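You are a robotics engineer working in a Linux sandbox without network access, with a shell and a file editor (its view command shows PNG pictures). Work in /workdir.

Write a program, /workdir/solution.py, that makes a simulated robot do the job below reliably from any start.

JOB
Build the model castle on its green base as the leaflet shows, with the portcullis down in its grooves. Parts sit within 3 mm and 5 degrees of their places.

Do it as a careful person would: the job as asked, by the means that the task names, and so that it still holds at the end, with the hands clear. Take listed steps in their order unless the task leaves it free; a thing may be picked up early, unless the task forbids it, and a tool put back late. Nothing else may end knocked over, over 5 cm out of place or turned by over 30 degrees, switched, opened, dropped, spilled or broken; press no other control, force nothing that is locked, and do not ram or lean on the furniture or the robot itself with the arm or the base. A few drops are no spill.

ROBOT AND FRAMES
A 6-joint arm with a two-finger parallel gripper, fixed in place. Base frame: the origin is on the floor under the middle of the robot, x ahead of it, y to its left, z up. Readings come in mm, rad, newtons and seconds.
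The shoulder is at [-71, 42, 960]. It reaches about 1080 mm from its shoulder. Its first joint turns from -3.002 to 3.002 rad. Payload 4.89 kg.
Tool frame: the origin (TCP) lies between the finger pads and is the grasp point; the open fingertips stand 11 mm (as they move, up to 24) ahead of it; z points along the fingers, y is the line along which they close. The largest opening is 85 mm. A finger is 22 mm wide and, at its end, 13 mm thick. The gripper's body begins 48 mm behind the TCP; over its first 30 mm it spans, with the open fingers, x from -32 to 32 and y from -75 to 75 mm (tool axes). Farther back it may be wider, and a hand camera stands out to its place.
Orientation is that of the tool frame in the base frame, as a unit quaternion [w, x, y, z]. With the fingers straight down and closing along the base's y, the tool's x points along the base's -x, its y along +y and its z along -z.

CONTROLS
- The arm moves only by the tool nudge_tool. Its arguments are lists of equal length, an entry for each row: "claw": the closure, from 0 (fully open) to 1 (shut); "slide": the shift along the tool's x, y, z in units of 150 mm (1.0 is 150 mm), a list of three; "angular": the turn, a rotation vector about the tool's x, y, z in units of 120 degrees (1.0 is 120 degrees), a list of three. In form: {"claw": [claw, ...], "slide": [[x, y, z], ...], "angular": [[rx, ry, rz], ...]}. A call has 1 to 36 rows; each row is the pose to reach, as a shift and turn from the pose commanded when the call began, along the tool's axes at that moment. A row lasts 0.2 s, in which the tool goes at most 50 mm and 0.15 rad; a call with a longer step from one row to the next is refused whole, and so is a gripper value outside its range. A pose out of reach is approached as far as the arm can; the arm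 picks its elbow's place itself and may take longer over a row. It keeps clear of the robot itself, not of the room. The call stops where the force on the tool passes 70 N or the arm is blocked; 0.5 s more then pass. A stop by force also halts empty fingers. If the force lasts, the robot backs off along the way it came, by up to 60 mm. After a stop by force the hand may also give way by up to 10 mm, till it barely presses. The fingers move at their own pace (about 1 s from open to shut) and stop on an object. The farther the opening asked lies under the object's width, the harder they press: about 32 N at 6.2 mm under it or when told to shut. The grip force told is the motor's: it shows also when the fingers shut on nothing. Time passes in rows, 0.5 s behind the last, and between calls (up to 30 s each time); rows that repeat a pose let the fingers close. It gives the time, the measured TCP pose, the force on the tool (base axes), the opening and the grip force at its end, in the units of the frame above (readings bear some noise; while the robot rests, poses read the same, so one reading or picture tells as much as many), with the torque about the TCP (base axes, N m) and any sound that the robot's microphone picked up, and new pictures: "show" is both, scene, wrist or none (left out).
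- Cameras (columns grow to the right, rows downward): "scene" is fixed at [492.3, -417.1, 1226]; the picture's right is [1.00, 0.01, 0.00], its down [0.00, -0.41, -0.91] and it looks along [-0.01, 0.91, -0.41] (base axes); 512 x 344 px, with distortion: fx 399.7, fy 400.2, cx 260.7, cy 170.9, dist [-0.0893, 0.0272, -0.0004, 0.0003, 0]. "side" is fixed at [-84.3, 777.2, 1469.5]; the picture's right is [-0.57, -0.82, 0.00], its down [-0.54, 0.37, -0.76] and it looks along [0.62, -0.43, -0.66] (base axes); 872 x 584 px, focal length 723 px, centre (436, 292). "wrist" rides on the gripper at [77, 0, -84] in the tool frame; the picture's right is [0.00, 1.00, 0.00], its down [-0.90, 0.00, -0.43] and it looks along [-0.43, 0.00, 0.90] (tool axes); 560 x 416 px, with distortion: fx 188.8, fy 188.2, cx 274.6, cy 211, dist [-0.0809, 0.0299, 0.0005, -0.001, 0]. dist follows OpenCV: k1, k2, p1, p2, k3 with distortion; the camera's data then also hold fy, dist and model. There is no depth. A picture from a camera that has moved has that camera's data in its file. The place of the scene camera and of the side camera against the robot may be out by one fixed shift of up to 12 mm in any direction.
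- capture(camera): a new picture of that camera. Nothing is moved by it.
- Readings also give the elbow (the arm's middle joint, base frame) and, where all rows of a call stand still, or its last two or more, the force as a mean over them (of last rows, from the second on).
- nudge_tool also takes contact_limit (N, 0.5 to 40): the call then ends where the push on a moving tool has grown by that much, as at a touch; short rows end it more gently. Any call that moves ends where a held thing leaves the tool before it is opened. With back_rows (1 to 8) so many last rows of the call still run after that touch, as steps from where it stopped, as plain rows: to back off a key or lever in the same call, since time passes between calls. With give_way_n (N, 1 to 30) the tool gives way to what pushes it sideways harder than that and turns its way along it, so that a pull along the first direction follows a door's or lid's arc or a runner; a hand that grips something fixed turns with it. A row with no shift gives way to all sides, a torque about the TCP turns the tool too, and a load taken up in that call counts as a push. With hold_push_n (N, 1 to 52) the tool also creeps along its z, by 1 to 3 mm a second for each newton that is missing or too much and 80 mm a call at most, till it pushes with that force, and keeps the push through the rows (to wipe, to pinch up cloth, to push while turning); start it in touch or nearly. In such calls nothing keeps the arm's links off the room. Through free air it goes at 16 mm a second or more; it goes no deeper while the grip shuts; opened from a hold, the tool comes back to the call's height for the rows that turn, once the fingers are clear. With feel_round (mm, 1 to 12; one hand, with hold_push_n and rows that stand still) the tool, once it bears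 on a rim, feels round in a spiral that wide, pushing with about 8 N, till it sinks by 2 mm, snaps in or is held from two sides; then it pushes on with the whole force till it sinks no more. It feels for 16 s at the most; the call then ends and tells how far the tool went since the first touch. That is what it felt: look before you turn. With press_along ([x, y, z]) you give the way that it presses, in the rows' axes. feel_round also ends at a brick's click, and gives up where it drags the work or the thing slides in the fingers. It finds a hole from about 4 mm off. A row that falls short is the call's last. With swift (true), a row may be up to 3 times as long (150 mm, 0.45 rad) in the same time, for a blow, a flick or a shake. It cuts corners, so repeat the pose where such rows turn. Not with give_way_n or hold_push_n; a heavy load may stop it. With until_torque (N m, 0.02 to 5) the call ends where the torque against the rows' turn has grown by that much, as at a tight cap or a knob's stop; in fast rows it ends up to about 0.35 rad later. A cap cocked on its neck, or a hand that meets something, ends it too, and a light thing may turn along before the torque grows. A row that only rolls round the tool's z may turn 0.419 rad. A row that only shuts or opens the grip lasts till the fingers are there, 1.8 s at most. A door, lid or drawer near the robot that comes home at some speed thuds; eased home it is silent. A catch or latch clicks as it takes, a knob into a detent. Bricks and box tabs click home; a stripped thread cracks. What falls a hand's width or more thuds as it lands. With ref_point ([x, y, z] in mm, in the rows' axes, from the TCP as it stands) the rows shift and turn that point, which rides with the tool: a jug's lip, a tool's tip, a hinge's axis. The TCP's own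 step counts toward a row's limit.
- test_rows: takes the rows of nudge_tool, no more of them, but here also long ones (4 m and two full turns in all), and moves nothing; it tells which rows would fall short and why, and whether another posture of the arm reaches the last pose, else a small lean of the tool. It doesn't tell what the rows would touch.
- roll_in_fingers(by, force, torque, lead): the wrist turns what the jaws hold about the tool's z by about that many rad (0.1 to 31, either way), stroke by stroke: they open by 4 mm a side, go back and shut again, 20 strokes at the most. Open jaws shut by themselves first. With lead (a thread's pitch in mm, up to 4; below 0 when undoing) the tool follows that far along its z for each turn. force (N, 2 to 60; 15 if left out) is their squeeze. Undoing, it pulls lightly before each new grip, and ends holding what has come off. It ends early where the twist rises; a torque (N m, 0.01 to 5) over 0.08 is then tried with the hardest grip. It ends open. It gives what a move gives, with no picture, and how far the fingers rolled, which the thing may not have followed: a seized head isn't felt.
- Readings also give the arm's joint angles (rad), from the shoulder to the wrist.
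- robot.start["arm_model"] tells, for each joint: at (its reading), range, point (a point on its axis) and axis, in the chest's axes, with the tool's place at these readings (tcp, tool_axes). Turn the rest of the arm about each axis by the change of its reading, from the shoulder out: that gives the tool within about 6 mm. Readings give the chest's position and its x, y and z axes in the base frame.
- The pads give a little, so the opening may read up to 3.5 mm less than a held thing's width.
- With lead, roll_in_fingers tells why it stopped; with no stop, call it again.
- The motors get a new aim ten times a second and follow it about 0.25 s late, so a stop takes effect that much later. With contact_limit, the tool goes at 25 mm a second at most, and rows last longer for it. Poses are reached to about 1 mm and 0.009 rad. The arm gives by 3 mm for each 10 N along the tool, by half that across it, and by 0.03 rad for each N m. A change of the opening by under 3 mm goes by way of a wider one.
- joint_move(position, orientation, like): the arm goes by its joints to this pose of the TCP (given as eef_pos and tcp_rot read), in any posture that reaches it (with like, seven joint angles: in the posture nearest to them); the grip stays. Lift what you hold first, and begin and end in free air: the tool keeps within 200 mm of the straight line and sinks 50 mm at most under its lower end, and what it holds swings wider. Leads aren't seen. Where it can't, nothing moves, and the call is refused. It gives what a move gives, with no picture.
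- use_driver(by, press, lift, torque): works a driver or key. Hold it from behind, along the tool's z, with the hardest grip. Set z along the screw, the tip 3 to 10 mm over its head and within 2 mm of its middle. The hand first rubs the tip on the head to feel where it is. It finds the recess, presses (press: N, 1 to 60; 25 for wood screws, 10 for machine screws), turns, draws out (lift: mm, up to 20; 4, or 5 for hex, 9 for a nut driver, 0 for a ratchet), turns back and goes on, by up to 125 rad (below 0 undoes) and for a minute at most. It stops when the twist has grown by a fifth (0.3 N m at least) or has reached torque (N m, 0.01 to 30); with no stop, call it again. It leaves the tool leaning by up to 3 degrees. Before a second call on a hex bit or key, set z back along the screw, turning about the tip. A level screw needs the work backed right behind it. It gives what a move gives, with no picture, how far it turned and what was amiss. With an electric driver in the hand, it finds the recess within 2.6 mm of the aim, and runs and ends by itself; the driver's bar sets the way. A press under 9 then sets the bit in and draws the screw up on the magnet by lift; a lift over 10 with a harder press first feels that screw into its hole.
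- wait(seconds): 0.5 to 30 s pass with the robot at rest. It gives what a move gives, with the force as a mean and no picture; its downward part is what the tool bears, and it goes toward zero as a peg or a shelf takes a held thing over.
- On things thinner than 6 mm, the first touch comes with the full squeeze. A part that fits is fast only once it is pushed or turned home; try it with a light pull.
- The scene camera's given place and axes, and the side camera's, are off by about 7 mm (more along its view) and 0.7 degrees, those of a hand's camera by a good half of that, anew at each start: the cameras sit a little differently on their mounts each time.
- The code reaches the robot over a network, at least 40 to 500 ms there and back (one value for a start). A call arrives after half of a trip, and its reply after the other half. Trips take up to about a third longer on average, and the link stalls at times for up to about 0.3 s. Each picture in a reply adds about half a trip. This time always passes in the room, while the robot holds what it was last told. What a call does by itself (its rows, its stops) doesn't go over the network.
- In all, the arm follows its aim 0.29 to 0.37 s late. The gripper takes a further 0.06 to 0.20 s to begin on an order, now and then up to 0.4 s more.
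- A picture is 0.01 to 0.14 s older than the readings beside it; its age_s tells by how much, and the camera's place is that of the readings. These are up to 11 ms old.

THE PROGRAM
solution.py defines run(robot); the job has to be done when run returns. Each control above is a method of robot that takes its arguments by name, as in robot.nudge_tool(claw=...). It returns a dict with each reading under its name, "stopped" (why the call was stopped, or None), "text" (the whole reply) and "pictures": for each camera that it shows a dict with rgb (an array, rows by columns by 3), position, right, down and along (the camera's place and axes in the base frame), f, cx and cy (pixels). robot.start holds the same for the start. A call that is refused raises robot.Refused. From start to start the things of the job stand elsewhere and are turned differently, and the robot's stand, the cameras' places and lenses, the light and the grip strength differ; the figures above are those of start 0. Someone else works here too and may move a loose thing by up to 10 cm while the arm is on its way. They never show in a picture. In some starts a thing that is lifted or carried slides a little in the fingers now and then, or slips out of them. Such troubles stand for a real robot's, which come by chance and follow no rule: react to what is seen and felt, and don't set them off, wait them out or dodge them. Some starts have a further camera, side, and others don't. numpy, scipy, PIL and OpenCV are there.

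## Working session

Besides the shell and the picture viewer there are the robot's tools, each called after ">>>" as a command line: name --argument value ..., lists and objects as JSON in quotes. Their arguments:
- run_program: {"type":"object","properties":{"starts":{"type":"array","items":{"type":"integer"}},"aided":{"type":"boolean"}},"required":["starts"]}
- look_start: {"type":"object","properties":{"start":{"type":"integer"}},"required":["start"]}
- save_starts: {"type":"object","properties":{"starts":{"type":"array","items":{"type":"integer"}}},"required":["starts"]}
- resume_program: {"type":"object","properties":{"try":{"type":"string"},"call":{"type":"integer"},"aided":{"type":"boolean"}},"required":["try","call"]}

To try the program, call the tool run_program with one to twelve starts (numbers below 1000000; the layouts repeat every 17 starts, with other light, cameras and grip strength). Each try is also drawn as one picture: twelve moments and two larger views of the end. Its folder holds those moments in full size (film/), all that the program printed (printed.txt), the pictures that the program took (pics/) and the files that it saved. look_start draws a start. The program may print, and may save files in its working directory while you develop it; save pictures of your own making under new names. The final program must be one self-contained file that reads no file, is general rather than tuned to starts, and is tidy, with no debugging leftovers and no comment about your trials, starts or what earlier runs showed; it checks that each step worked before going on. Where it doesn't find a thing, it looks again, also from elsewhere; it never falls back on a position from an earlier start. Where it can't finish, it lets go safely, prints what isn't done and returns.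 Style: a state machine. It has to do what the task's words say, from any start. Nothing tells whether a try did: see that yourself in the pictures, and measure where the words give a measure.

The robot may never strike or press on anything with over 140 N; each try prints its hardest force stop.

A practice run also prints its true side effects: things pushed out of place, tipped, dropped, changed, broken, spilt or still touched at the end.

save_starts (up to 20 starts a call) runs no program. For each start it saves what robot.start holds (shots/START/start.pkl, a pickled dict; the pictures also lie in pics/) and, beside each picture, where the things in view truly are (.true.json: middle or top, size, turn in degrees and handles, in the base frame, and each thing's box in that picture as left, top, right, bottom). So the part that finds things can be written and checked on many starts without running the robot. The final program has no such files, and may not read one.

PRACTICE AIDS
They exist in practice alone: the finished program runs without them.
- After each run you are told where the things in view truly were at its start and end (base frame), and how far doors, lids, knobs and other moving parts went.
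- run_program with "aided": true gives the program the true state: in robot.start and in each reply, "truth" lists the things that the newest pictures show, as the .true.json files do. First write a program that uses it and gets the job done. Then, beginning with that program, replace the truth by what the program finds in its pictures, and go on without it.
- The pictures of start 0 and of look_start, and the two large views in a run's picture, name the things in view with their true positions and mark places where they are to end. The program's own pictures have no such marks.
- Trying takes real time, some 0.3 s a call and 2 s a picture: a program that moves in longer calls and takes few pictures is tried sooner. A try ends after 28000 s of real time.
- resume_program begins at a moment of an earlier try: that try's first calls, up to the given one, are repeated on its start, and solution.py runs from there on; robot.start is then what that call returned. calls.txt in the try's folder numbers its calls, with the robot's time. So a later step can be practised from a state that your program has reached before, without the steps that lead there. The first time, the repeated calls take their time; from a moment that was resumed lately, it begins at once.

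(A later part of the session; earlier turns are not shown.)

View /workdir/v/end0.png

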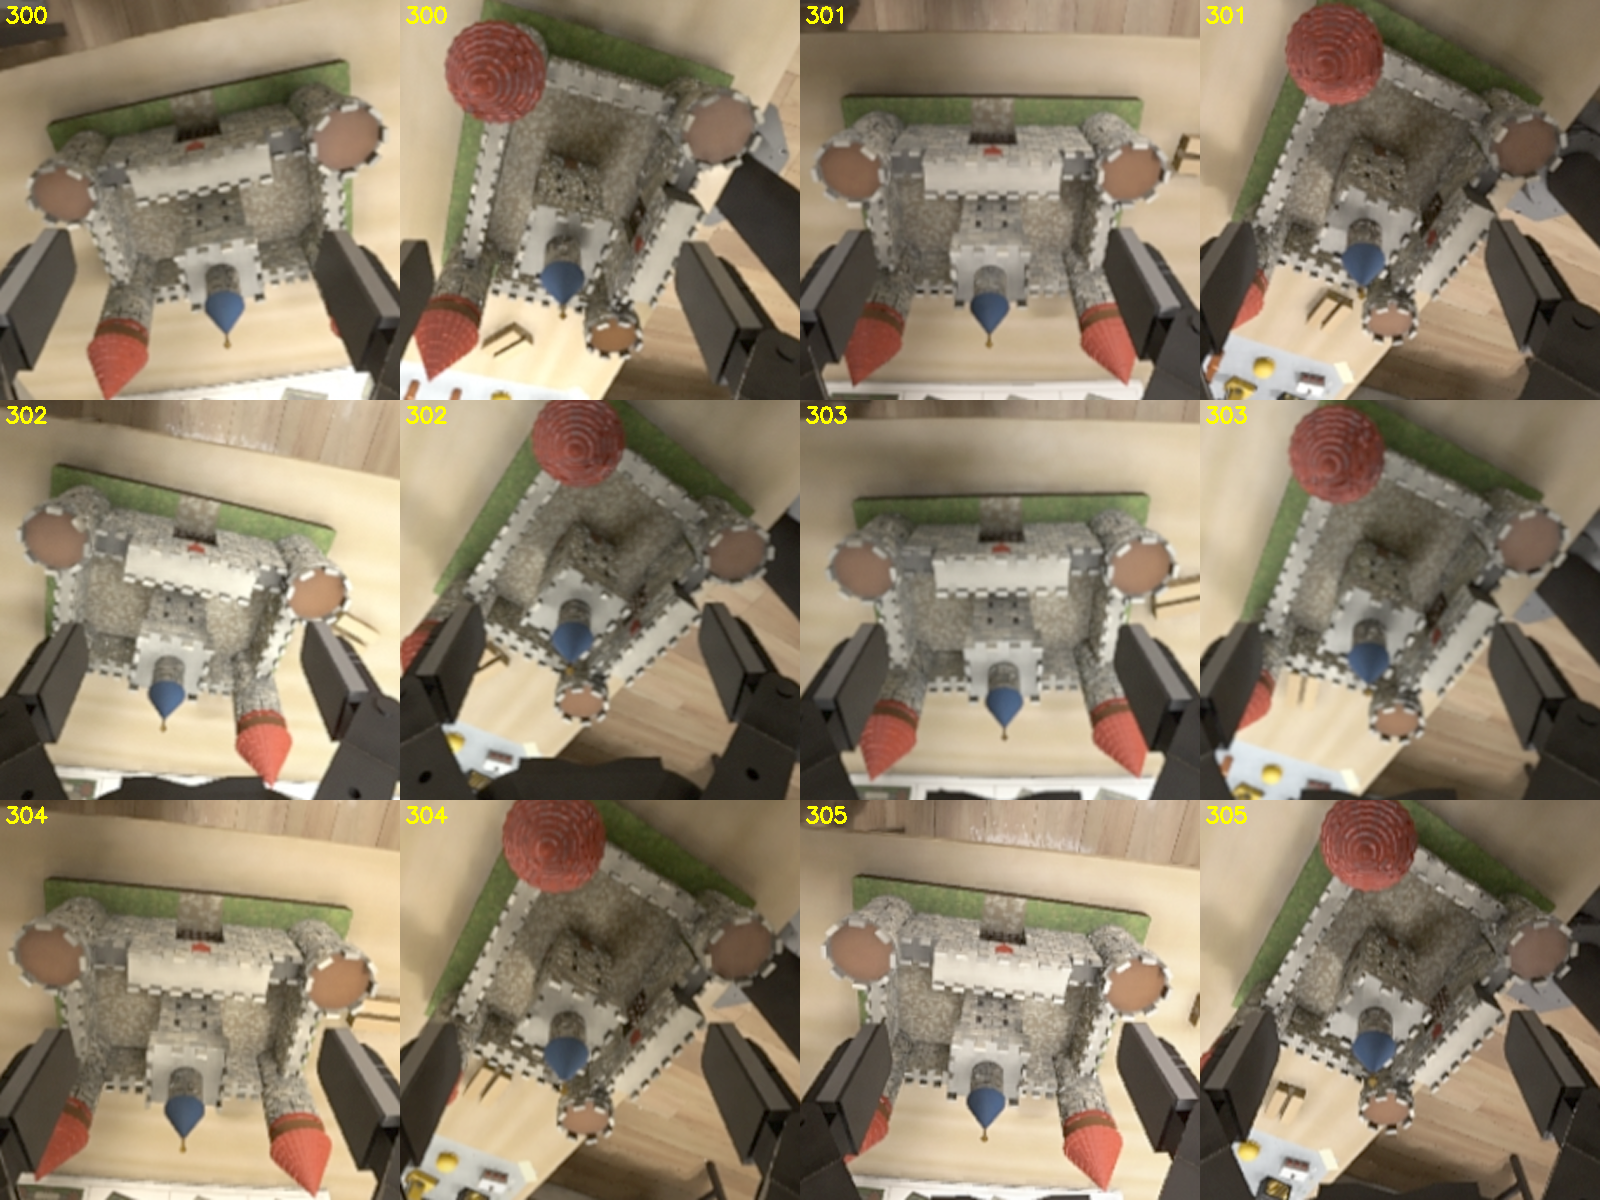

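View /workdir/v/end1.png

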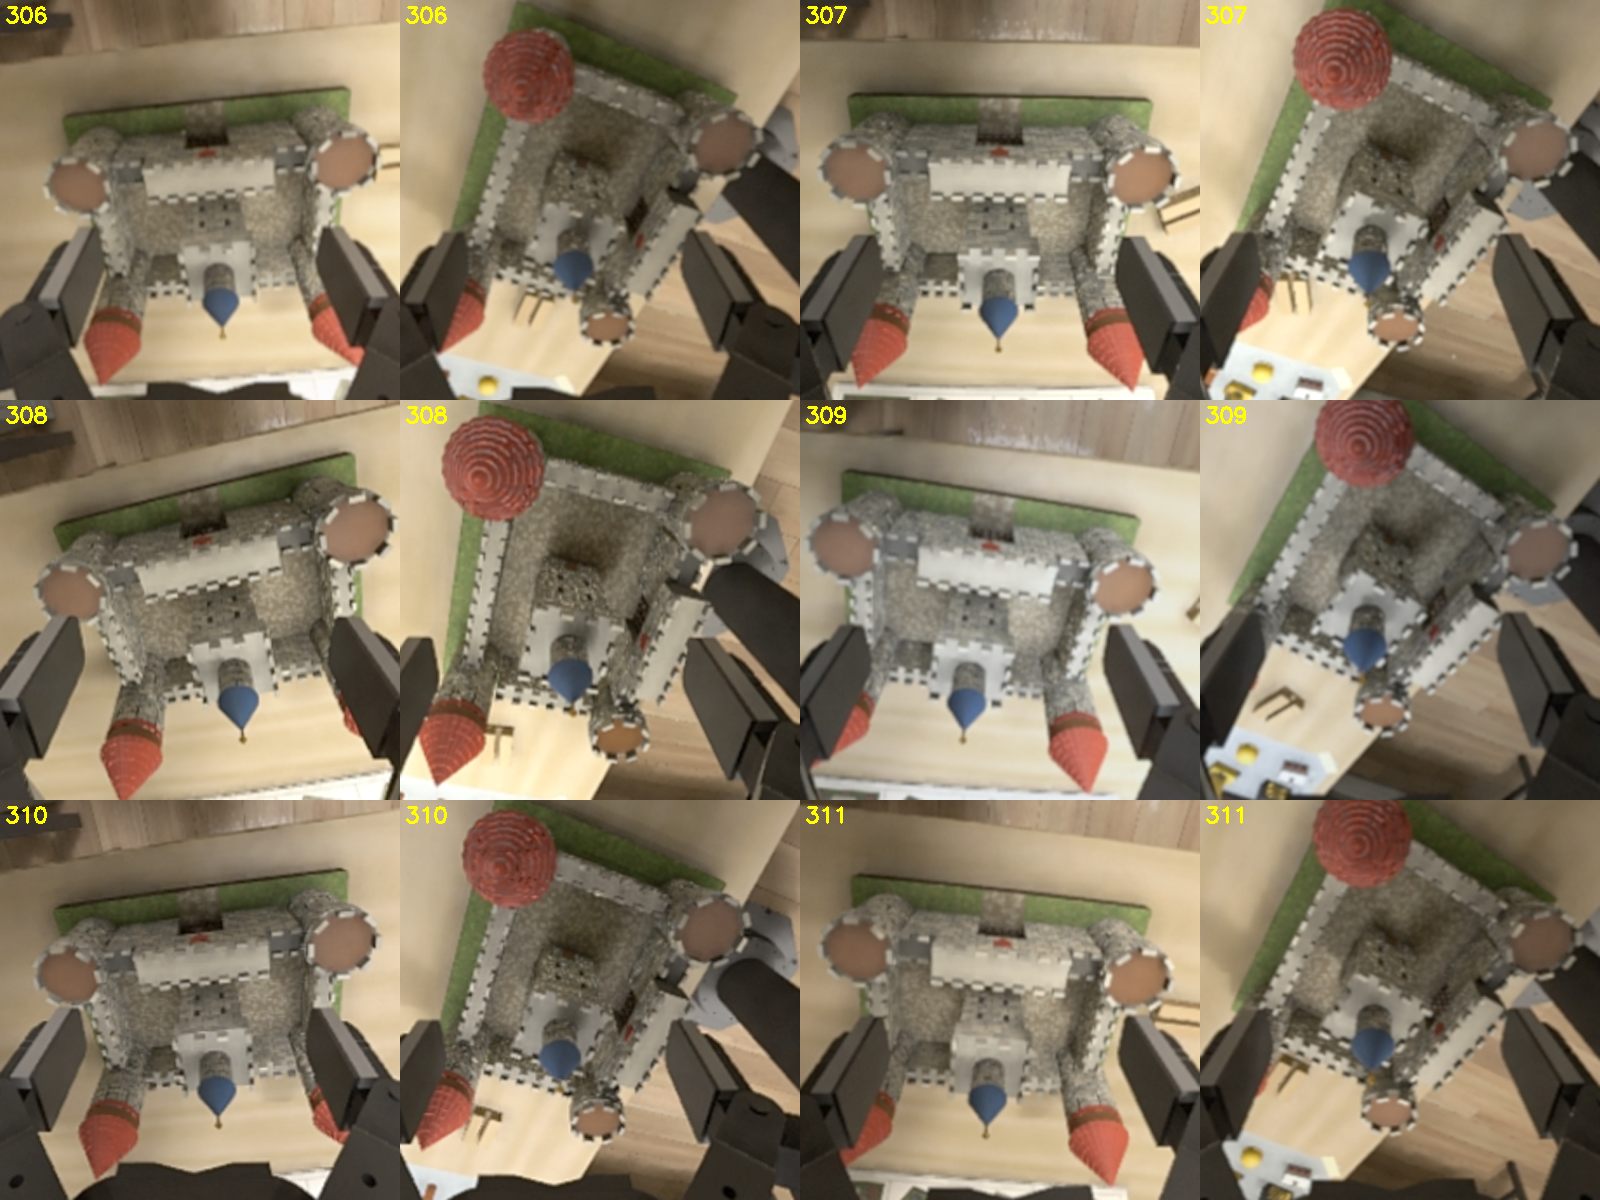

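```bash
cd /workdir; cat solution.py | sed -n 1,700p
```

```text
"""Builds the model castle on its green base, step by step as the leaflet shows.

The hand camera is calibrated on the base, every part is found by fitting its 3D model to the
edges in several pictures, and a state machine then fetches, seats and checks the parts in turn.
Lengths are in mm, angles in rad, forces in N; poses are 4 x 4 matrices in the robot's base frame.
"""
import math
from collections import Counter
from dataclasses import dataclass, field, replace
from enum import Enum
from functools import cached_property, lru_cache
from itertools import product
from operator import attrgetter

import cv2
import numpy as np
from scipy.fft import fft2, ifft2, next_fast_len
from scipy.spatial.transform import Rotation

UP, LEVEL = np.array([0.0, 0.0, 1.0]), np.array([1.0, 1.0, 0.0])
DEG = math.pi / 180


# ---------------------------------------------------------------- geometry

def unit(v):
    return v / np.maximum(np.linalg.norm(v, axis=-1, keepdims=True), 1e-9)


def bearing(angle):
    return np.array([math.cos(angle), math.sin(angle), 0.0])


def wrap(angle, period=2 * math.pi):
    return (angle + period / 2) % period - period / 2


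def rotation(vector):
    return Rotation.from_rotvec(vector).as_matrix()


def rotation_vector(matrix):
    return Rotation.from_matrix(matrix).as_rotvec()


def turn_onto(a, b):
    """The smallest rotation vector that turns the direction a onto b."""
    axis = np.cross(a, b)
    return unit(axis) * math.atan2(np.linalg.norm(axis), a @ b)


def pose(position=(0, 0, 0), axes=np.eye(3)):
    result = np.eye(4)
    result[:3, :3], result[:3, 3] = axes, position
    return result


def upright(x, y, z, yaw=0.0):
    return pose((x, y, z), rotation(UP * yaw))


def inverse(p):
    return pose(-p[:3, :3].T @ p[:3, 3], p[:3, :3].T)


def apply(p, points):
    return np.asarray(points, float) @ p[:3, :3].T + p[:3, 3]


def shifted(p, shift):
    return pose(p[:3, 3] + shift, p[:3, :3])


def turned(p, vector, about):
    """The pose p after a turn by a rotation vector about a point."""
    turn = rotation(vector)
    return pose(turn @ (p[:3, 3] - about) + about, turn @ p[:3, :3])


def heading(p):
    return math.atan2(p[1, 0], p[0, 0])


def tilt(p):
    """The angle between the z axis of p and the upward vertical."""
    return math.acos(np.clip(p[2, 2], -1, 1))


def gap(p, q):
    """The level distance between two poses."""
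    return float(np.linalg.norm(p[:2, 3] - q[:2, 3]))


# ---------------------------------------------------------------- solid models

class Solid:
    """A convex prism or frustum, given by its lower and upper outline (counter-clockwise)."""

    def __init__(self, lower, upper, side, cap, is_round=False):
        self.lower, self.upper, self.side, self.cap, self.is_round = lower, upper, side, cap, is_round
        normals = unit(np.cross(np.roll(lower, -1, 0) - lower, upper - lower))
        offsets = np.r_[(normals * lower).sum(1), upper[0, 2], -lower[0, 2]]
        self.planes = np.c_[np.vstack([normals, UP, -UP]), -offsets]
        self.corners = np.vstack([lower, upper])
        self.is_detail = np.ptp(self.corners, axis=0).max() < 18


def box(length, width, z0, z1, x=0.0, y=0.0, yaw=0.0, taper=0.0, side="stone", cap="pale"):
    def outline(z, inset):
        signs = np.array([[-1, -1, 0], [1, -1, 0], [1, 1, 0], [-1, 1, 0]])
        return apply(upright(x, y, z, yaw), signs * [length / 2 - inset, width / 2 - inset, 0])
    return Solid(outline(z0, 0), outline(z1, taper), side, cap)


def drum(r0, r1, z0, z1, x=0.0, y=0.0, side="stone", cap="pale"):
    count = 24 if r0 > 9 else 12
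    angles = np.arange(count) * 2 * math.pi / count
    ring = np.c_[np.cos(angles), np.sin(angles), np.zeros(count)] * (1 + 3.3 / count ** 2)
    return Solid(ring * r0 + [x, y, z0], ring * r1 + [x, y, z1], side, cap, is_round=True)


def plane_table(solids):
    """The solids' planes, grouped into arrays (solids, planes, 4) by their number."""
    counts = sorted({len(s.planes) for s in solids})
    return [np.array([s.planes for s in solids if len(s.planes) == n], np.float32) for n in counts]


def clearance(table, points):
    """How far each point lies outside the solids (negative inside; a lower bound near corners)."""
    points = np.c_[points, np.ones(len(points))].astype(np.float32).T
    return np.min([(group @ points).max(1).min(0) for group in table], axis=0)


def hidden(table, points, eye):
    """Whether the solids block the line of sight from each point to the eye."""
    start = np.c_[points, np.ones(len(points))].astype(np.float32).T
    blocked = np.zeros(len(points), bool)
    for group in table:
        near = group @ start + 0.12
        far = (group @ np.r_[eye, 1].astype(np.float32))[..., None] + 0.12
        cut = near / np.where(np.abs(near - far) < 1e-6, 1e-6, near - far)
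        enter = np.where(near > 0, np.where(far > 0, 2, cut), 0).max(1)
        leave = np.where(far > 0, cut, 1).min(1)
        blocked |= (enter < leave).any(0)
    return blocked


def along_line(a, b, spacing):
    """Evenly spaced points between a and b, their direction, and the length each stands for."""
    length = np.linalg.norm(b - a)
    count = max(1, round(length / spacing))
    points = a + np.outer((np.arange(count) + 0.5) / count, b - a)
    return points, np.tile(unit(b - a), (count, 1)), np.full(count, length / count)


class Shape:
    """A rigid thing made of solids; its origin is the middle of its foot.

    turn is the smallest turn about z that leaves it as it was (0 for a round thing), and lines
    are painted edges or the rims of holes. Its hull and core leave out details such as pegs.
    """

    def __init__(self, name, solids, turn=math.pi, lines=(), spacing=2.0):
        self.name, self.solids, self.turn, self.spacing = name, solids, turn, spacing
        self.table = plane_table(solids)
        self.hull = plane_table([s for s in solids if not s.is_detail] or solids)
        self.corners = np.vstack([s.corners for s in solids])
        self.height = self.corners[:, 2].max()
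        self.middle = UP * self.height / 2
        self.reach = np.linalg.norm(self.corners - self.middle, axis=1).max()
        self.creases = self._creases(lines)
        self.skin, self.skin_normal, self.skin_material = self._skin()
        under_skin = self.skin - 1.5 * self.skin_normal
        self.core = under_skin[clearance(self.hull, under_skin) < 0]

    def _creases(self, lines):
        """Points, directions and weights along the edges where the surface really bends."""
        pieces = []
        for s in self.solids:
            ends = [(ring[i - 1], ring[i]) for ring in (s.lower, s.upper) for i in range(len(ring))]
            ends += [] if s.is_round else list(zip(s.lower, s.upper))
            for a, b in ends:
                points, ways, lengths = along_line(a, b, self.spacing)
                pieces.append((points, ways, lengths * (0.5 if s.is_detail else 1.0)))
        points, ways, weights = map(np.concatenate, zip(*pieces))
        first = unit(np.cross(ways, [0.31, 0.57, 0.76]))
        second = np.cross(ways, first)
        inside = np.mean([clearance(self.table, points + 0.35 * (first * math.cos(a) + second * math.sin(a))) < 0
                          for a in np.arange(16) * math.pi / 8], axis=0)
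        bends = (np.abs(inside - 0.5) > 0.1) & (inside < 0.9)
        pieces = [(points[bends], ways[bends], weights[bends])]
        pieces += [along_line(np.array(a, float), np.array(b, float), self.spacing) for a, b in lines]
        return tuple(map(np.concatenate, zip(*pieces)))

    def _skin(self):
        """Points spread over the outer surface, with their normals and materials."""
        pieces, step = [], 2 * self.spacing
        for s in self.solids:
            for i in range(len(s.lower)):
                count = max(1, round(np.linalg.norm(s.lower[i] - s.lower[i - 1]) / step))
                normal = s.planes[(i - 1) % len(s.lower), :3]
                for share in (np.arange(count) + 0.5) / count:
                    low, high = (ring[i - 1] + share * (ring[i] - ring[i - 1]) for ring in (s.lower, s.upper))
                    pieces.append((along_line(low, high, step)[0], normal, s.side))
            for ring, normal, material in ((s.upper, UP, s.cap), (s.lower, -UP, s.side)):
                low, size = ring.min(0), np.ptp(ring, axis=0)
                xs, ys = (along_line(low, low + size * np.eye(3)[axis], step)[0][:, axis] for axis in (0, 1))
                grid = np.array(list(product(xs, ys, [low[2]])))
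                pieces.append((grid[clearance([s.planes[None]], grid) < 0.01], normal, material))
        points = np.vstack([p for p, _, _ in pieces])
        normals = np.vstack([np.tile(n, (len(p), 1)) for p, n, _ in pieces])
        materials = np.concatenate([np.full(len(p), m, "U8") for p, _, m in pieces])
        outer = clearance(self.table, points + 0.2 * normals) > 0
        return points[outer], normals[outer], materials[outer]

    def edges(self, eye):
        """The edges seen from an eye (in the shape's frame), with the outlines of round solids."""
        pieces = [self.creases]
        for s in self.solids:
            if not s.is_round or s.is_detail:
                continue
            low, high = s.lower.mean(0), s.upper.mean(0)
            r0, r1 = (np.linalg.norm(ring[0] - ring.mean(0)) * 0.9943 for ring in (s.lower, s.upper))
            off = eye - low
            cosine = (r0 + (r1 - r0) * off[2] / (high - low)[2]) / max(np.linalg.norm(off[:2]), 1e-6)
            if abs(cosine) < 1:
                for sign in (-1, 1):
                    out = bearing(math.atan2(off[1], off[0]) + sign * math.acos(cosine))
                    pieces.append(along_line(low + r0 * out, high + r1 * out, self.spacing))
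        points, ways, weights = map(np.concatenate, zip(*pieces))
        seen = ~hidden(self.table, points + 0.3 * unit(eye - points), eye)
        return points[seen], ways[seen], weights[seen]


# ---------------------------------------------------------------- the kit

def merlons(xs, ys, z, yaw=0.0):
    return [box(7, 3, z, z + 6, x, y, yaw) for x in xs for y in ys]


def round_peg(z, x=0.0, y=0.0):
    return drum(7, 6, z, z + 7, x, y, side="pale")


def flat_peg(length, width, z, x=0.0, y=0.0, yaw=0.0):
    return box(length, width, z, z + 7, x, y, yaw, taper=0.8, side="pale")


def rim(*holes):
    """The lines round the mouths of holes in a part's foot."""
    return [line for hole in holes for line in zip(hole.lower, np.roll(hole.lower, 1, 0))]


def wall(name, length, count):
    xs = np.linspace(-1, 1, count) * (length / 2 - 4)
    return Shape(name, [box(length, 14, 0, 36)] + merlons(xs, (-5.5, 5.5), 36), lines=rim(box(19, 9, 0, 7)))


def leaning_board(width, depth, height):
    """A sheet that leans back on its stand; the origin is the right end of its foot."""
    foot = np.array([(-width, 0, 0), (0, 0, 0), (0, depth, 0), (-width, depth, 0)], float)
    top = foot + [(0, depth - 5, height), (0, depth - 5, height), (0, 0, height), (0, 0, height)]
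    return Solid(foot, top, "pale", "pale")


PLATE = 18.0  # height of the base's plate
YARD = [(-16, -88), (-16, -59.5), (-85, -59.5), (-85, 59.5), (85, 59.5), (85, -59.5), (16, -59.5), (16, -88)]
BASE = Shape("base", [box(230, 180, 0, PLATE, taper=0.85, side="dark", cap="lawn"), flat_peg(12, 12, PLATE, 0, 4),
                      flat_peg(17, 7, PLATE, 0, 60)]
             + [round_peg(PLATE, x, y) for x in (-85, 85) for y in (-60, 60)]
             + [flat_peg(17, 7, PLATE, x, -60) for x in (-42, 42)]
             + [flat_peg(7, 17, PLATE, x, 0) for x in (-85, 85)],
             turn=2 * math.pi, spacing=2.5,
             lines=[((*a, PLATE), (*b, PLATE)) for a, b in zip(YARD, YARD[1:])])
KEEP = Shape("keep", [box(42, 42, 0, 70, cap="slate"), flat_peg(12, 12, 70)],
             turn=math.pi / 2, lines=rim(box(14, 14, 0, 7)))
TALL_DRUM = Shape("tall drum", [drum(20, 20, 0, 50), round_peg(50)], turn=0, lines=rim(drum(8, 8, 0, 7)))
SHORT_DRUM = Shape("short drum", [drum(20, 20, 0, 22), drum(20.6, 20.6, 22, 26.5, side="red", cap="red"),
                                  drum(19.6, 19.6, 26.5, 28, side="pale"), round_peg(28)], turn=0)
LONG_WALL = wall("long wall", 128, 11)
SHORT_WALL = wall("short wall", 78, 6)
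PIER = Shape("gate pier", [box(44, 18, 0, 48, 2, cap="slate"), flat_peg(8, 8, 48, -10)]
             + [box(4, 6, 0, 48, -22, y, side="pale") for y in (-6, 6)] + merlons((8.5, 20.5), (-7.5, 7.5), 48),
             turn=2 * math.pi, lines=rim(box(19, 9, 0, 7, 2)))
PORTCULLIS = Shape("portcullis", [box(38, 4, 0, 47, side="dark", cap="dark")])
HOLDER_FLOOR = 3.0
HOLDER = Shape("portcullis holder", [box(50, 13, 0, 13, 0, y, side="wood", cap="wood") for y in (-9.5, 9.5)])
PORTCULLIS_IN_HOLDER = Shape("portcullis in its holder",
                             [box(38, 4, HOLDER_FLOOR, HOLDER_FLOOR + 47, side="dark", cap="dark")] + HOLDER.solids)
LINTEL = Shape("lintel", [box(80, 24, 0, 20)] + merlons(np.linspace(-36, 36, 7), (-10.5, 10.5), 20),
               lines=rim(box(10, 10, 0, 7, -30), box(10, 10, 0, 7, 30)))
BATTLEMENT = Shape("battlement",
                   [drum(22, 22.5, 0, 11, cap="stone"), drum(19.5, 19.5, 11, 11.5, side="brown", cap="brown")]
                   + [box(3, 8.5, 11, 19, 20.3 * math.cos(a), 20.3 * math.sin(a), a)
                      for a in np.arange(8) * math.pi / 4],
                   turn=math.pi / 4)
CONE = Shape("cone roof", [drum(19.5, 21, 0, 9, side="dark", cap="red"), drum(22, 0.5, 9, 43, side="red", cap="red")],
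             turn=0)
ROOF = Shape("keep roof", [box(48, 48, 0, 13), drum(4, 3, 13, 20, side="pale")]
             + merlons((-20.5, -6.8, 6.8, 20.5), (-22.5, 22.5), 13)
             + merlons((-22.5, 22.5), (-7, 7), 13, math.pi / 2),
             turn=math.pi / 2)
TURRET = Shape("turret", [drum(10.8, 10.8, 0, 24.5), drum(11.2, 0.5, 24.5, 43, side="blue", cap="blue"),
                          drum(1.2, 1.5, 43, 49, side="gold", cap="gold")], turn=0)
LEAFLET = Shape("leaflet", [leaning_board(422, 145, 263)], spacing=10)

# The turns (rotation vectors, in degrees) by which each part may lie fallen.
SIDE, END, HEAD = (90, 0, 0), (0, 90, 0), (180, 0, 0)
FALLS = {KEEP: [SIDE, HEAD], TALL_DRUM: [SIDE, HEAD], SHORT_DRUM: [SIDE, HEAD], LONG_WALL: [SIDE, END, HEAD],
         SHORT_WALL: [SIDE, END, HEAD], PIER: [SIDE, (-90, 0, 0), END, (0, -90, 0), HEAD], PORTCULLIS: [SIDE, END],
         LINTEL: [SIDE, END, HEAD], BATTLEMENT: [SIDE, HEAD], CONE: [(122.3, 0, 0)], ROOF: [SIDE, END, HEAD],
         TURRET: [SIDE]}


def resting(shape, axes):
    """The pose at which the shape, with these axes, touches the table and has its middle over the origin."""
    return pose(-(axes @ shape.middle) * LEVEL - UP * (shape.corners @ axes[2]).min(), axes)


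@dataclass(eq=False)
class Slot:
    """A part's place on the base, or on the parts of other slots.

    The part sinks in by depth, and is kept aside from its neighbours by via till it is that low.
< truncated lines 325-395 >
...self, points):
        local = (points - self.eye) @ self.pose[:3, :3]
        depth = np.maximum(local[..., 2], 1e-3)
        x, y = np.clip(local[..., 0] / depth, -4, 4), np.clip(local[..., 1] / depth, -4, 4)
        k1, k2, p1, p2, _ = self.distortion
        r2 = x * x + y * y
        scale = 1 + r2 * (k1 + k2 * r2)
        return np.stack([x * scale + 2 * p1 * x * y + p2 * (r2 + 2 * x * x),
                         y * scale + 2 * p2 * x * y + p1 * (r2 + 2 * y * y)], -1) * self.focal + self.centre

    def shows(self, pixels):
        """Whether the pixels are inside the picture and not behind the hand."""
        inside = ((pixels > 3) & (pixels < self.size - 4)).all(-1)
        return inside & (sample(self.clear, pixels) > 0.99)

    def slopes(self, points):
        """The pixels of the points, and how they move for each mm along x, y and z: (n, 2), (n, 2, 3)."""
        pixels = self.project(points)
        return pixels, np.stack([self.project(points + 0.1 * axis) - pixels for axis in np.eye(3)], -1) * 10


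def grain(view):
    """The picture's fine pattern, freed of light and shade."""
    fine = blur(view.tones[..., 0], 0.7) - blur(view.tones[..., 0], 2.0)
    return fine / np.sqrt(blur(fine ** 2, 4) + 1e-4)


# ---------------------------------------------------------------- fitting models to pictures

@dataclass(eq=False)
class Thing:
    """A shape at a pose."""
    shape: Shape
    pose: np.ndarray

    @property
    def middle(self):
        return apply(self.pose, self.shape.middle)

    @property
    def corners(self):
        return apply(self.pose, self.shape.corners)

    @property
    def bottom(self):
        return self.corners[:, 2].min()

    @property
    def top(self):
        return self.corners[:, 2].max()

    @property
    def skin(self):
        return apply(self.pose, self.shape.skin)


def in_sight(view, points, others):
    """Whether the view shows each point, past the hand and the other things."""
    seen = view.shows(view.project(points))
    if not seen.any():
        return seen
    middle = points[seen].mean(0)
    spread, way = np.linalg.norm(points[seen] - middle, axis=1).max(), unit(view.eye - middle)
    for other in others:
        off = other.middle - middle
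        if np.linalg.norm(off - way * max(off @ way, 0)) < spread + other.shape.reach and seen.any():
            back = inverse(other.pose)
            seen[seen] = ~hidden(other.shape.table, apply(back, points[seen]), apply(back, view.eye))
    return seen


OFFSETS = np.arange(-6, 6.01, 0.5)  # pixels across an edge at which its strength is taken


def edge_profiles(thing, view, others):
    """For each visible edge point: its place, its pixel's motion across the edge, its weight and profile."""
    points, ways, weights = thing.shape.edges(apply(inverse(thing.pose), view.eye))
    points, ways = apply(thing.pose, points), ways @ thing.pose[:3, :3].T
    seen = in_sight(view, points, others)
    points, ways, weights = points[seen], ways[seen], weights[seen]
    pixels, slopes = view.slopes(points)
    tangents = np.einsum("nij,nj->ni", slopes, ways)
    weights = weights * np.linalg.norm(tangents, axis=1)
    tangents = unit(tangents)
    normals = tangents[:, ::-1] * [1, -1]
    steps = np.arange(OFFSETS[0] - 1.5, OFFSETS[-1] + 1.51, 0.5)
    line = pixels[:, None] + normals[:, None] * steps[:, None]
    tones = sum(sample(view.tones, line + tangents[:, None] * k) for k in (-1.5, 0, 1.5)) / 3
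    far, mid, near = tones[:, 6:] - tones[:, :-6], tones[:, 5:-1] - tones[:, 1:-5], tones[:, 4:-2] - tones[:, 2:-4]
    rise = (far + 2 * mid + 2 * near) / 5
    return points, np.einsum("ni,nij->nj", normals, slopes), weights, (rise ** 2).sum(-1)


NARROW = (1.1, 0.9)  # widths (pixels) within which a fit from a well-known pose looks for edges
ON_TABLE = np.array([20, 20, 0, 0, 0, 0.3])  # freedom (mm, rad) along and about x, y, z of a standing thing
PROPPED = np.array([10, 10, 5, 0.15, 0.15, 0.3])  # and of one that has fallen on others


def fit(thing, views, others=(), freedom=ON_TABLE, frame=np.eye(3), widths=(2.5, 1.5, 0.9), riders=()):
    """Moves the thing till its edges lie on those in the views; returns how well they then agree (0 to 1).

    freedom gives the expected size of the shift along, and the turn about, the axes of frame.
    riders are things that move with it.
    """
    total, agreement, group = np.zeros(6), 0.0, [thing, *riders]
    for width in widths:
        parts = [edge_profiles(one, view, [other for other in [*group, *others] if other is not one])
                 for view in views for one in group]
        if sum(part[2].sum() for part in parts) < 25:
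            return 0.0
        points, slopes, weights, strength = map(np.concatenate, zip(*parts))
        middle = thing.middle
        jacobian = np.c_[slopes @ frame, np.cross(points - middle, slopes) @ frame] * freedom
        evidence = (strength / (strength.mean(1, keepdims=True) + 0.04 ** 2)) ** 1.5
        step = np.zeros(6)
        for _ in range(14):
            miss = OFFSETS - (jacobian @ step)[:, None]
            share = evidence * np.exp(-0.5 * (miss / width) ** 2)
            share /= share.sum(1, keepdims=True) + 2.5 * width
            trust = share.sum(1) * weights / 4
            pull = (share * miss).sum(1) * weights / 4
            step += 1.6 * np.linalg.solve((jacobian.T * trust) @ jacobian + np.eye(6), jacobian.T @ pull - total - step)
        total += step
        for one in group:
            one.pose = shifted(turned(one.pose, frame @ (step * freedom)[3:], middle), frame @ (step * freedom)[:3])
        agreement = float(trust.sum() * 4 / weights.sum())
    return agreement


def best_fit(thing, starts, views, others=(), **options):
    """Fits the thing from each starting pose and keeps the best; a narrow fit from the first wins a near tie."""
    trials = [Thing(thing.shape, start) for start in [starts[0], *starts]]
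    others = [o for o in others if o is not thing]
    scores = [fit(trials[0], views, others, **{**options, "widths": NARROW})]
    scores += [fit(trial, views, others, **options) for trial in trials[1:]]
    best = int(np.argmax(scores)) if max(scores) > scores[0] + 0.015 else 0
    thing.pose = trials[best].pose
    return scores[best]


# ---------------------------------------------------------------- charts of the table

class Chart:
    """A level grid over the table, laid out along the axes of a frame; pictures are mapped onto it."""

    def __init__(self, frame, low, high, step):
        self.step = step
        self.origin = frame @ upright(*low, 0)
        self.size = tuple(int((b - a) / step) + 1 for a, b in zip(low, high))

    def places(self, cells, height=0.0):
        cells = np.asarray(cells, float)
        heights = np.zeros_like(cells[..., :1]) + np.expand_dims(height, -1)
        return apply(self.origin, np.concatenate([cells * self.step, heights], -1))

    def cells(self, points):
        return apply(inverse(self.origin), points)[..., :2] / self.step

    def all_cells(self):
        return np.dstack(np.meshgrid(np.arange(self.size[0]), np.arange(self.size[1])))

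    def flatten(self, view, image, height):
        """An image of the view mapped onto the level at this height, and where the view shows that level."""
        plane = inverse(view.pose) @ self.origin @ upright(0, 0, height)
        homography = plane[:3, [0, 1, 3]] * [self.step, self.step, 1]
        pixels = cv2.initUndistortRectifyMap(view.matrix, view.distortion, np.linalg.inv(homography), np.eye(3),
                                             self.size, cv2.CV_32FC2)[0]
        shown = cv2.remap(view.clear, pixels, None, cv2.INTER_NEAREST)
        depth = np.add.outer(np.arange(self.size[1]) * homography[2, 1], np.arange(self.size[0]) * homography[2, 0])
        shown *= depth + homography[2, 2] > 20
        return cv2.remap(image, pixels, None, cv2.INTER_LINEAR, borderMode=cv2.BORDER_REPLICATE), shown


def relief(chart, things):
    """The height of the things over each cell of the chart."""
    heights = np.zeros(chart.size[::-1], np.float32)
    for thing in things:
        cells = chart.cells(thing.corners)
        (left, top), (right, bottom) = np.clip([cells.min(0), cells.max(0) + 2], 0, chart.size).astype(int)
        crop = heights[top:bottom, left:right]
        x, y = np.meshgrid(np.arange(left, right) * chart.step, np.arange(top, bottom) * chart.step)
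        for solid in thing.shape.solids if x.size else ():
            a, b, c, d = (solid.planes @ inverse(thing.pose) @ chart.origin).T[..., None, None]
            c = np.where(np.abs(c) < 1e-4, 1e-4, c)
            z = -(a * x + b * y + d) / c
            upper, lower = np.where(c > 0, z, 1e6).min(0), np.where(c < 0, z, -1e6).max(0)
            crop[:] = np.maximum(crop, np.where(upper >= lower, upper, 0))
    return heights


def distance_to(mask, chart):
    """How far each cell of the chart is from the mask."""
    return np.minimum(cv2.distanceTransform(np.uint8(~mask), cv2.DIST_L2, 5), 500) * chart.step


def edge_plane(chart, views, height):
    """The edges on which the views agree at one height: a vector at twice the angle of each edge's normal."""
    total = np.zeros((*chart.size[::-1], 3), np.float32)
    for view in views:
        tones, shown = chart.flatten(view, view.tones, height)
        left, top, width, depth = cv2.boundingRect(shown.astype(np.uint8))
        if min(width, depth) < 8:
            continue
        crop = np.s_[top:top + depth, left:left + width]
        dx, dy = (cv2.Sobel(tones[crop], -1, *order, scale=1 / 8) for order in ((1, 0), (0, 1)))
        xx, yy, xy = (cv2.transform(a * b, np.ones((1, 3))) for a, b in ((dx, dx), (dy, dy), (dx, dy)))
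        energy = xx + yy
        column, row = chart.cells(view.eye)
        aside = np.add.outer((np.arange(top, top + depth, dtype=np.float32) - np.float32(row)) ** 2,
                             (np.arange(left, left + width, dtype=np.float32) - np.float32(column)) ** 2)
        above = float(max(view.eye[2] - chart.origin[2, 3] - height, 30) / chart.step)
        weight = shown[crop] / (1 + (aside / above ** 2) ** 2)
        scale = weight / (0.6 * energy + 0.6 * cv2.blur(energy, (7, 7)) + 0.022 ** 2)
        total[crop] += cv2.merge([(xx - yy) * scale, 2 * xy * scale, weight])
    return total[..., :2] / (total[..., 2:] + 0.5)


def filled_plane(chart, views, height):
    """How surely the level at this height is taken up: few of the views see bare table through it."""
    maps = [chart.flatten(view, view.free, height) for view in views]
    bare = sum(free * shown for free, shown in maps) / (sum(shown for _, shown in maps) + 0.5)
    return np.clip(1.25 - 2.5 * bare, 0, 1)


def paper_plane(chart, views, height):
    """How many of the views see something colourless, such as paper, through the level at this height."""
    tints = [blur(view.tones[..., 1:], 1.0) - np.float32([0.02, 0.05]) for view in views]
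    maps = [chart.flatten(view, np.clip(2.5 - 12.5 * np.hypot(tint[..., 0], 0.7 * tint[..., 1]), 0, 1), height)
            for view, tint in zip(views, tints)]
    return sum(white * shown for white, shown in maps) / (sum(shown for _, shown in maps) + 0.5)


def carved_plane(chart, views, height):
    """Where the level at this height may be taken up: hardly any view sees bare table through it."""
    return sum(np.multiply(*chart.flatten(view, view.free, height)) for view in views) < 1.3


def surfaces(chart, views):
    """For each level (a step of the chart apart) and cell: how well the views' grain agrees, and how bare it looks."""
    images, planes = [cv2.merge([grain(view) * (1 - view.free), grain(view) ** 2, view.free]) for view in views], []
    for height in np.arange(0, 110, chart.step):
        maps = [chart.flatten(view, image, height) for view, image in zip(views, images)]
        count, square = (sum(image[..., 0] ** k * shown for image, shown in maps) for k in (0, 2))
        total, power, bare = cv2.split(sum(image * shown[..., None] for image, shown in maps))
        agreement = blur(total ** 2 - square, 1.5) / blur(np.maximum(count - 1, 1) * power + 1, 1.5)
        planes.append((agreement, (bare + 0.3) / (count + 0.3)))
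    return np.array(planes).swapaxes(0, 1)


# ---------------------------------------------------------------- the arm

FIRST_AXIS = np.array([60.0, 0.0, 960.0])  # where the arm's first two axes meet
UPPER_ARM, FOREARM, WRIST_ASIDE, WRIST_LINK, WRIST_TO_TCP = 425.0, 392.0, 133.3, 100.0, 242.0
MAX_STRETCH, MAX_ROLL, MAX_LEAN = 807.0, 2.92, 56 * DEG
LINK_SKIN = 56 * np.array([(r * math.cos(a), r * math.sin(a), -math.sqrt(1 - r * r))
                           for r, count in ((0, 1), (0.7, 8), (1, 12)) for a in np.arange(count) * 2 * math.pi / count])
FULL_OPENING = 85.0


def downward(position, yaw, lean=(0, 0, 0)):
    """The tool's pose with its fingers down and its x axis along yaw, leaned by a rotation vector."""
    c, s = math.cos(yaw), math.sin(yaw)
    return pose(position, rotation(lean) @ np.array([[c, s, 0], [s, -c, 0], [0, 0, -1]]))


def yaw_and_lean(tool):
    lean = turn_onto(-UP, tool[:3, 2])
    ahead = rotation(-lean) @ tool[:3, 0]
    return math.atan2(ahead[1], ahead[0]), lean


class Posture:
    """How the arm stands for a pose of the tool: its stretch, and the angles of its first and last joints."""

    def __init__(self, tool):
        self.wrist = tool[:3, 3] - WRIST_TO_TCP * tool[:3, 2] - FIRST_AXIS
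        x, y, _ = self.wrist
        self.swing = math.atan2(y, x) - math.asin(min(1.0, WRIST_ASIDE / math.hypot(x, y)))
        self.aside = np.array([-math.sin(self.swing), math.cos(self.swing), 0])
        link = unit(np.cross(tool[:3, 2], self.aside))
        self.bend = self.wrist - WRIST_LINK * link
        self.stretch = float(np.linalg.norm(self.bend - WRIST_ASIDE * self.aside))
        self.roll = math.atan2(link @ tool[:3, 1], -link @ tool[:3, 0])
        self.is_possible = 250 < self.stretch < MAX_STRETCH and abs(self.roll) < MAX_ROLL

    def underside(self):
        """Points over the lower half of the wrist and the forearm."""
        end = self.bend - WRIST_ASIDE * self.aside
        along = min(UPPER_ARM, (UPPER_ARM ** 2 - FOREARM ** 2 + self.stretch ** 2) / (2 * self.stretch))
        elbow = unit(end) * along + np.cross(unit(end), self.aside) * math.sqrt(UPPER_ARM ** 2 - along ** 2)
        middles = [np.linspace(a, b, count, endpoint=False)
                   for a, b, count in ((self.wrist, self.bend, 2), (self.bend, end, 3), (end, elbow, 7))]
        return (FIRST_AXIS + np.vstack(middles)[:, None] + LINK_SKIN).reshape(-1, 3)


def reachable(tool):
    return Posture(tool).is_possible


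def within_reach(tool):
    """The pose, drawn in toward the robot till the arm reaches it."""
    while Posture(tool).stretch > MAX_STRETCH - 7 and gap(tool, pose(FIRST_AXIS)) > 400:
        tool = shifted(tool, -4 * unit((tool[:3, 3] - FIRST_AXIS) * LEVEL))
    return tool
```

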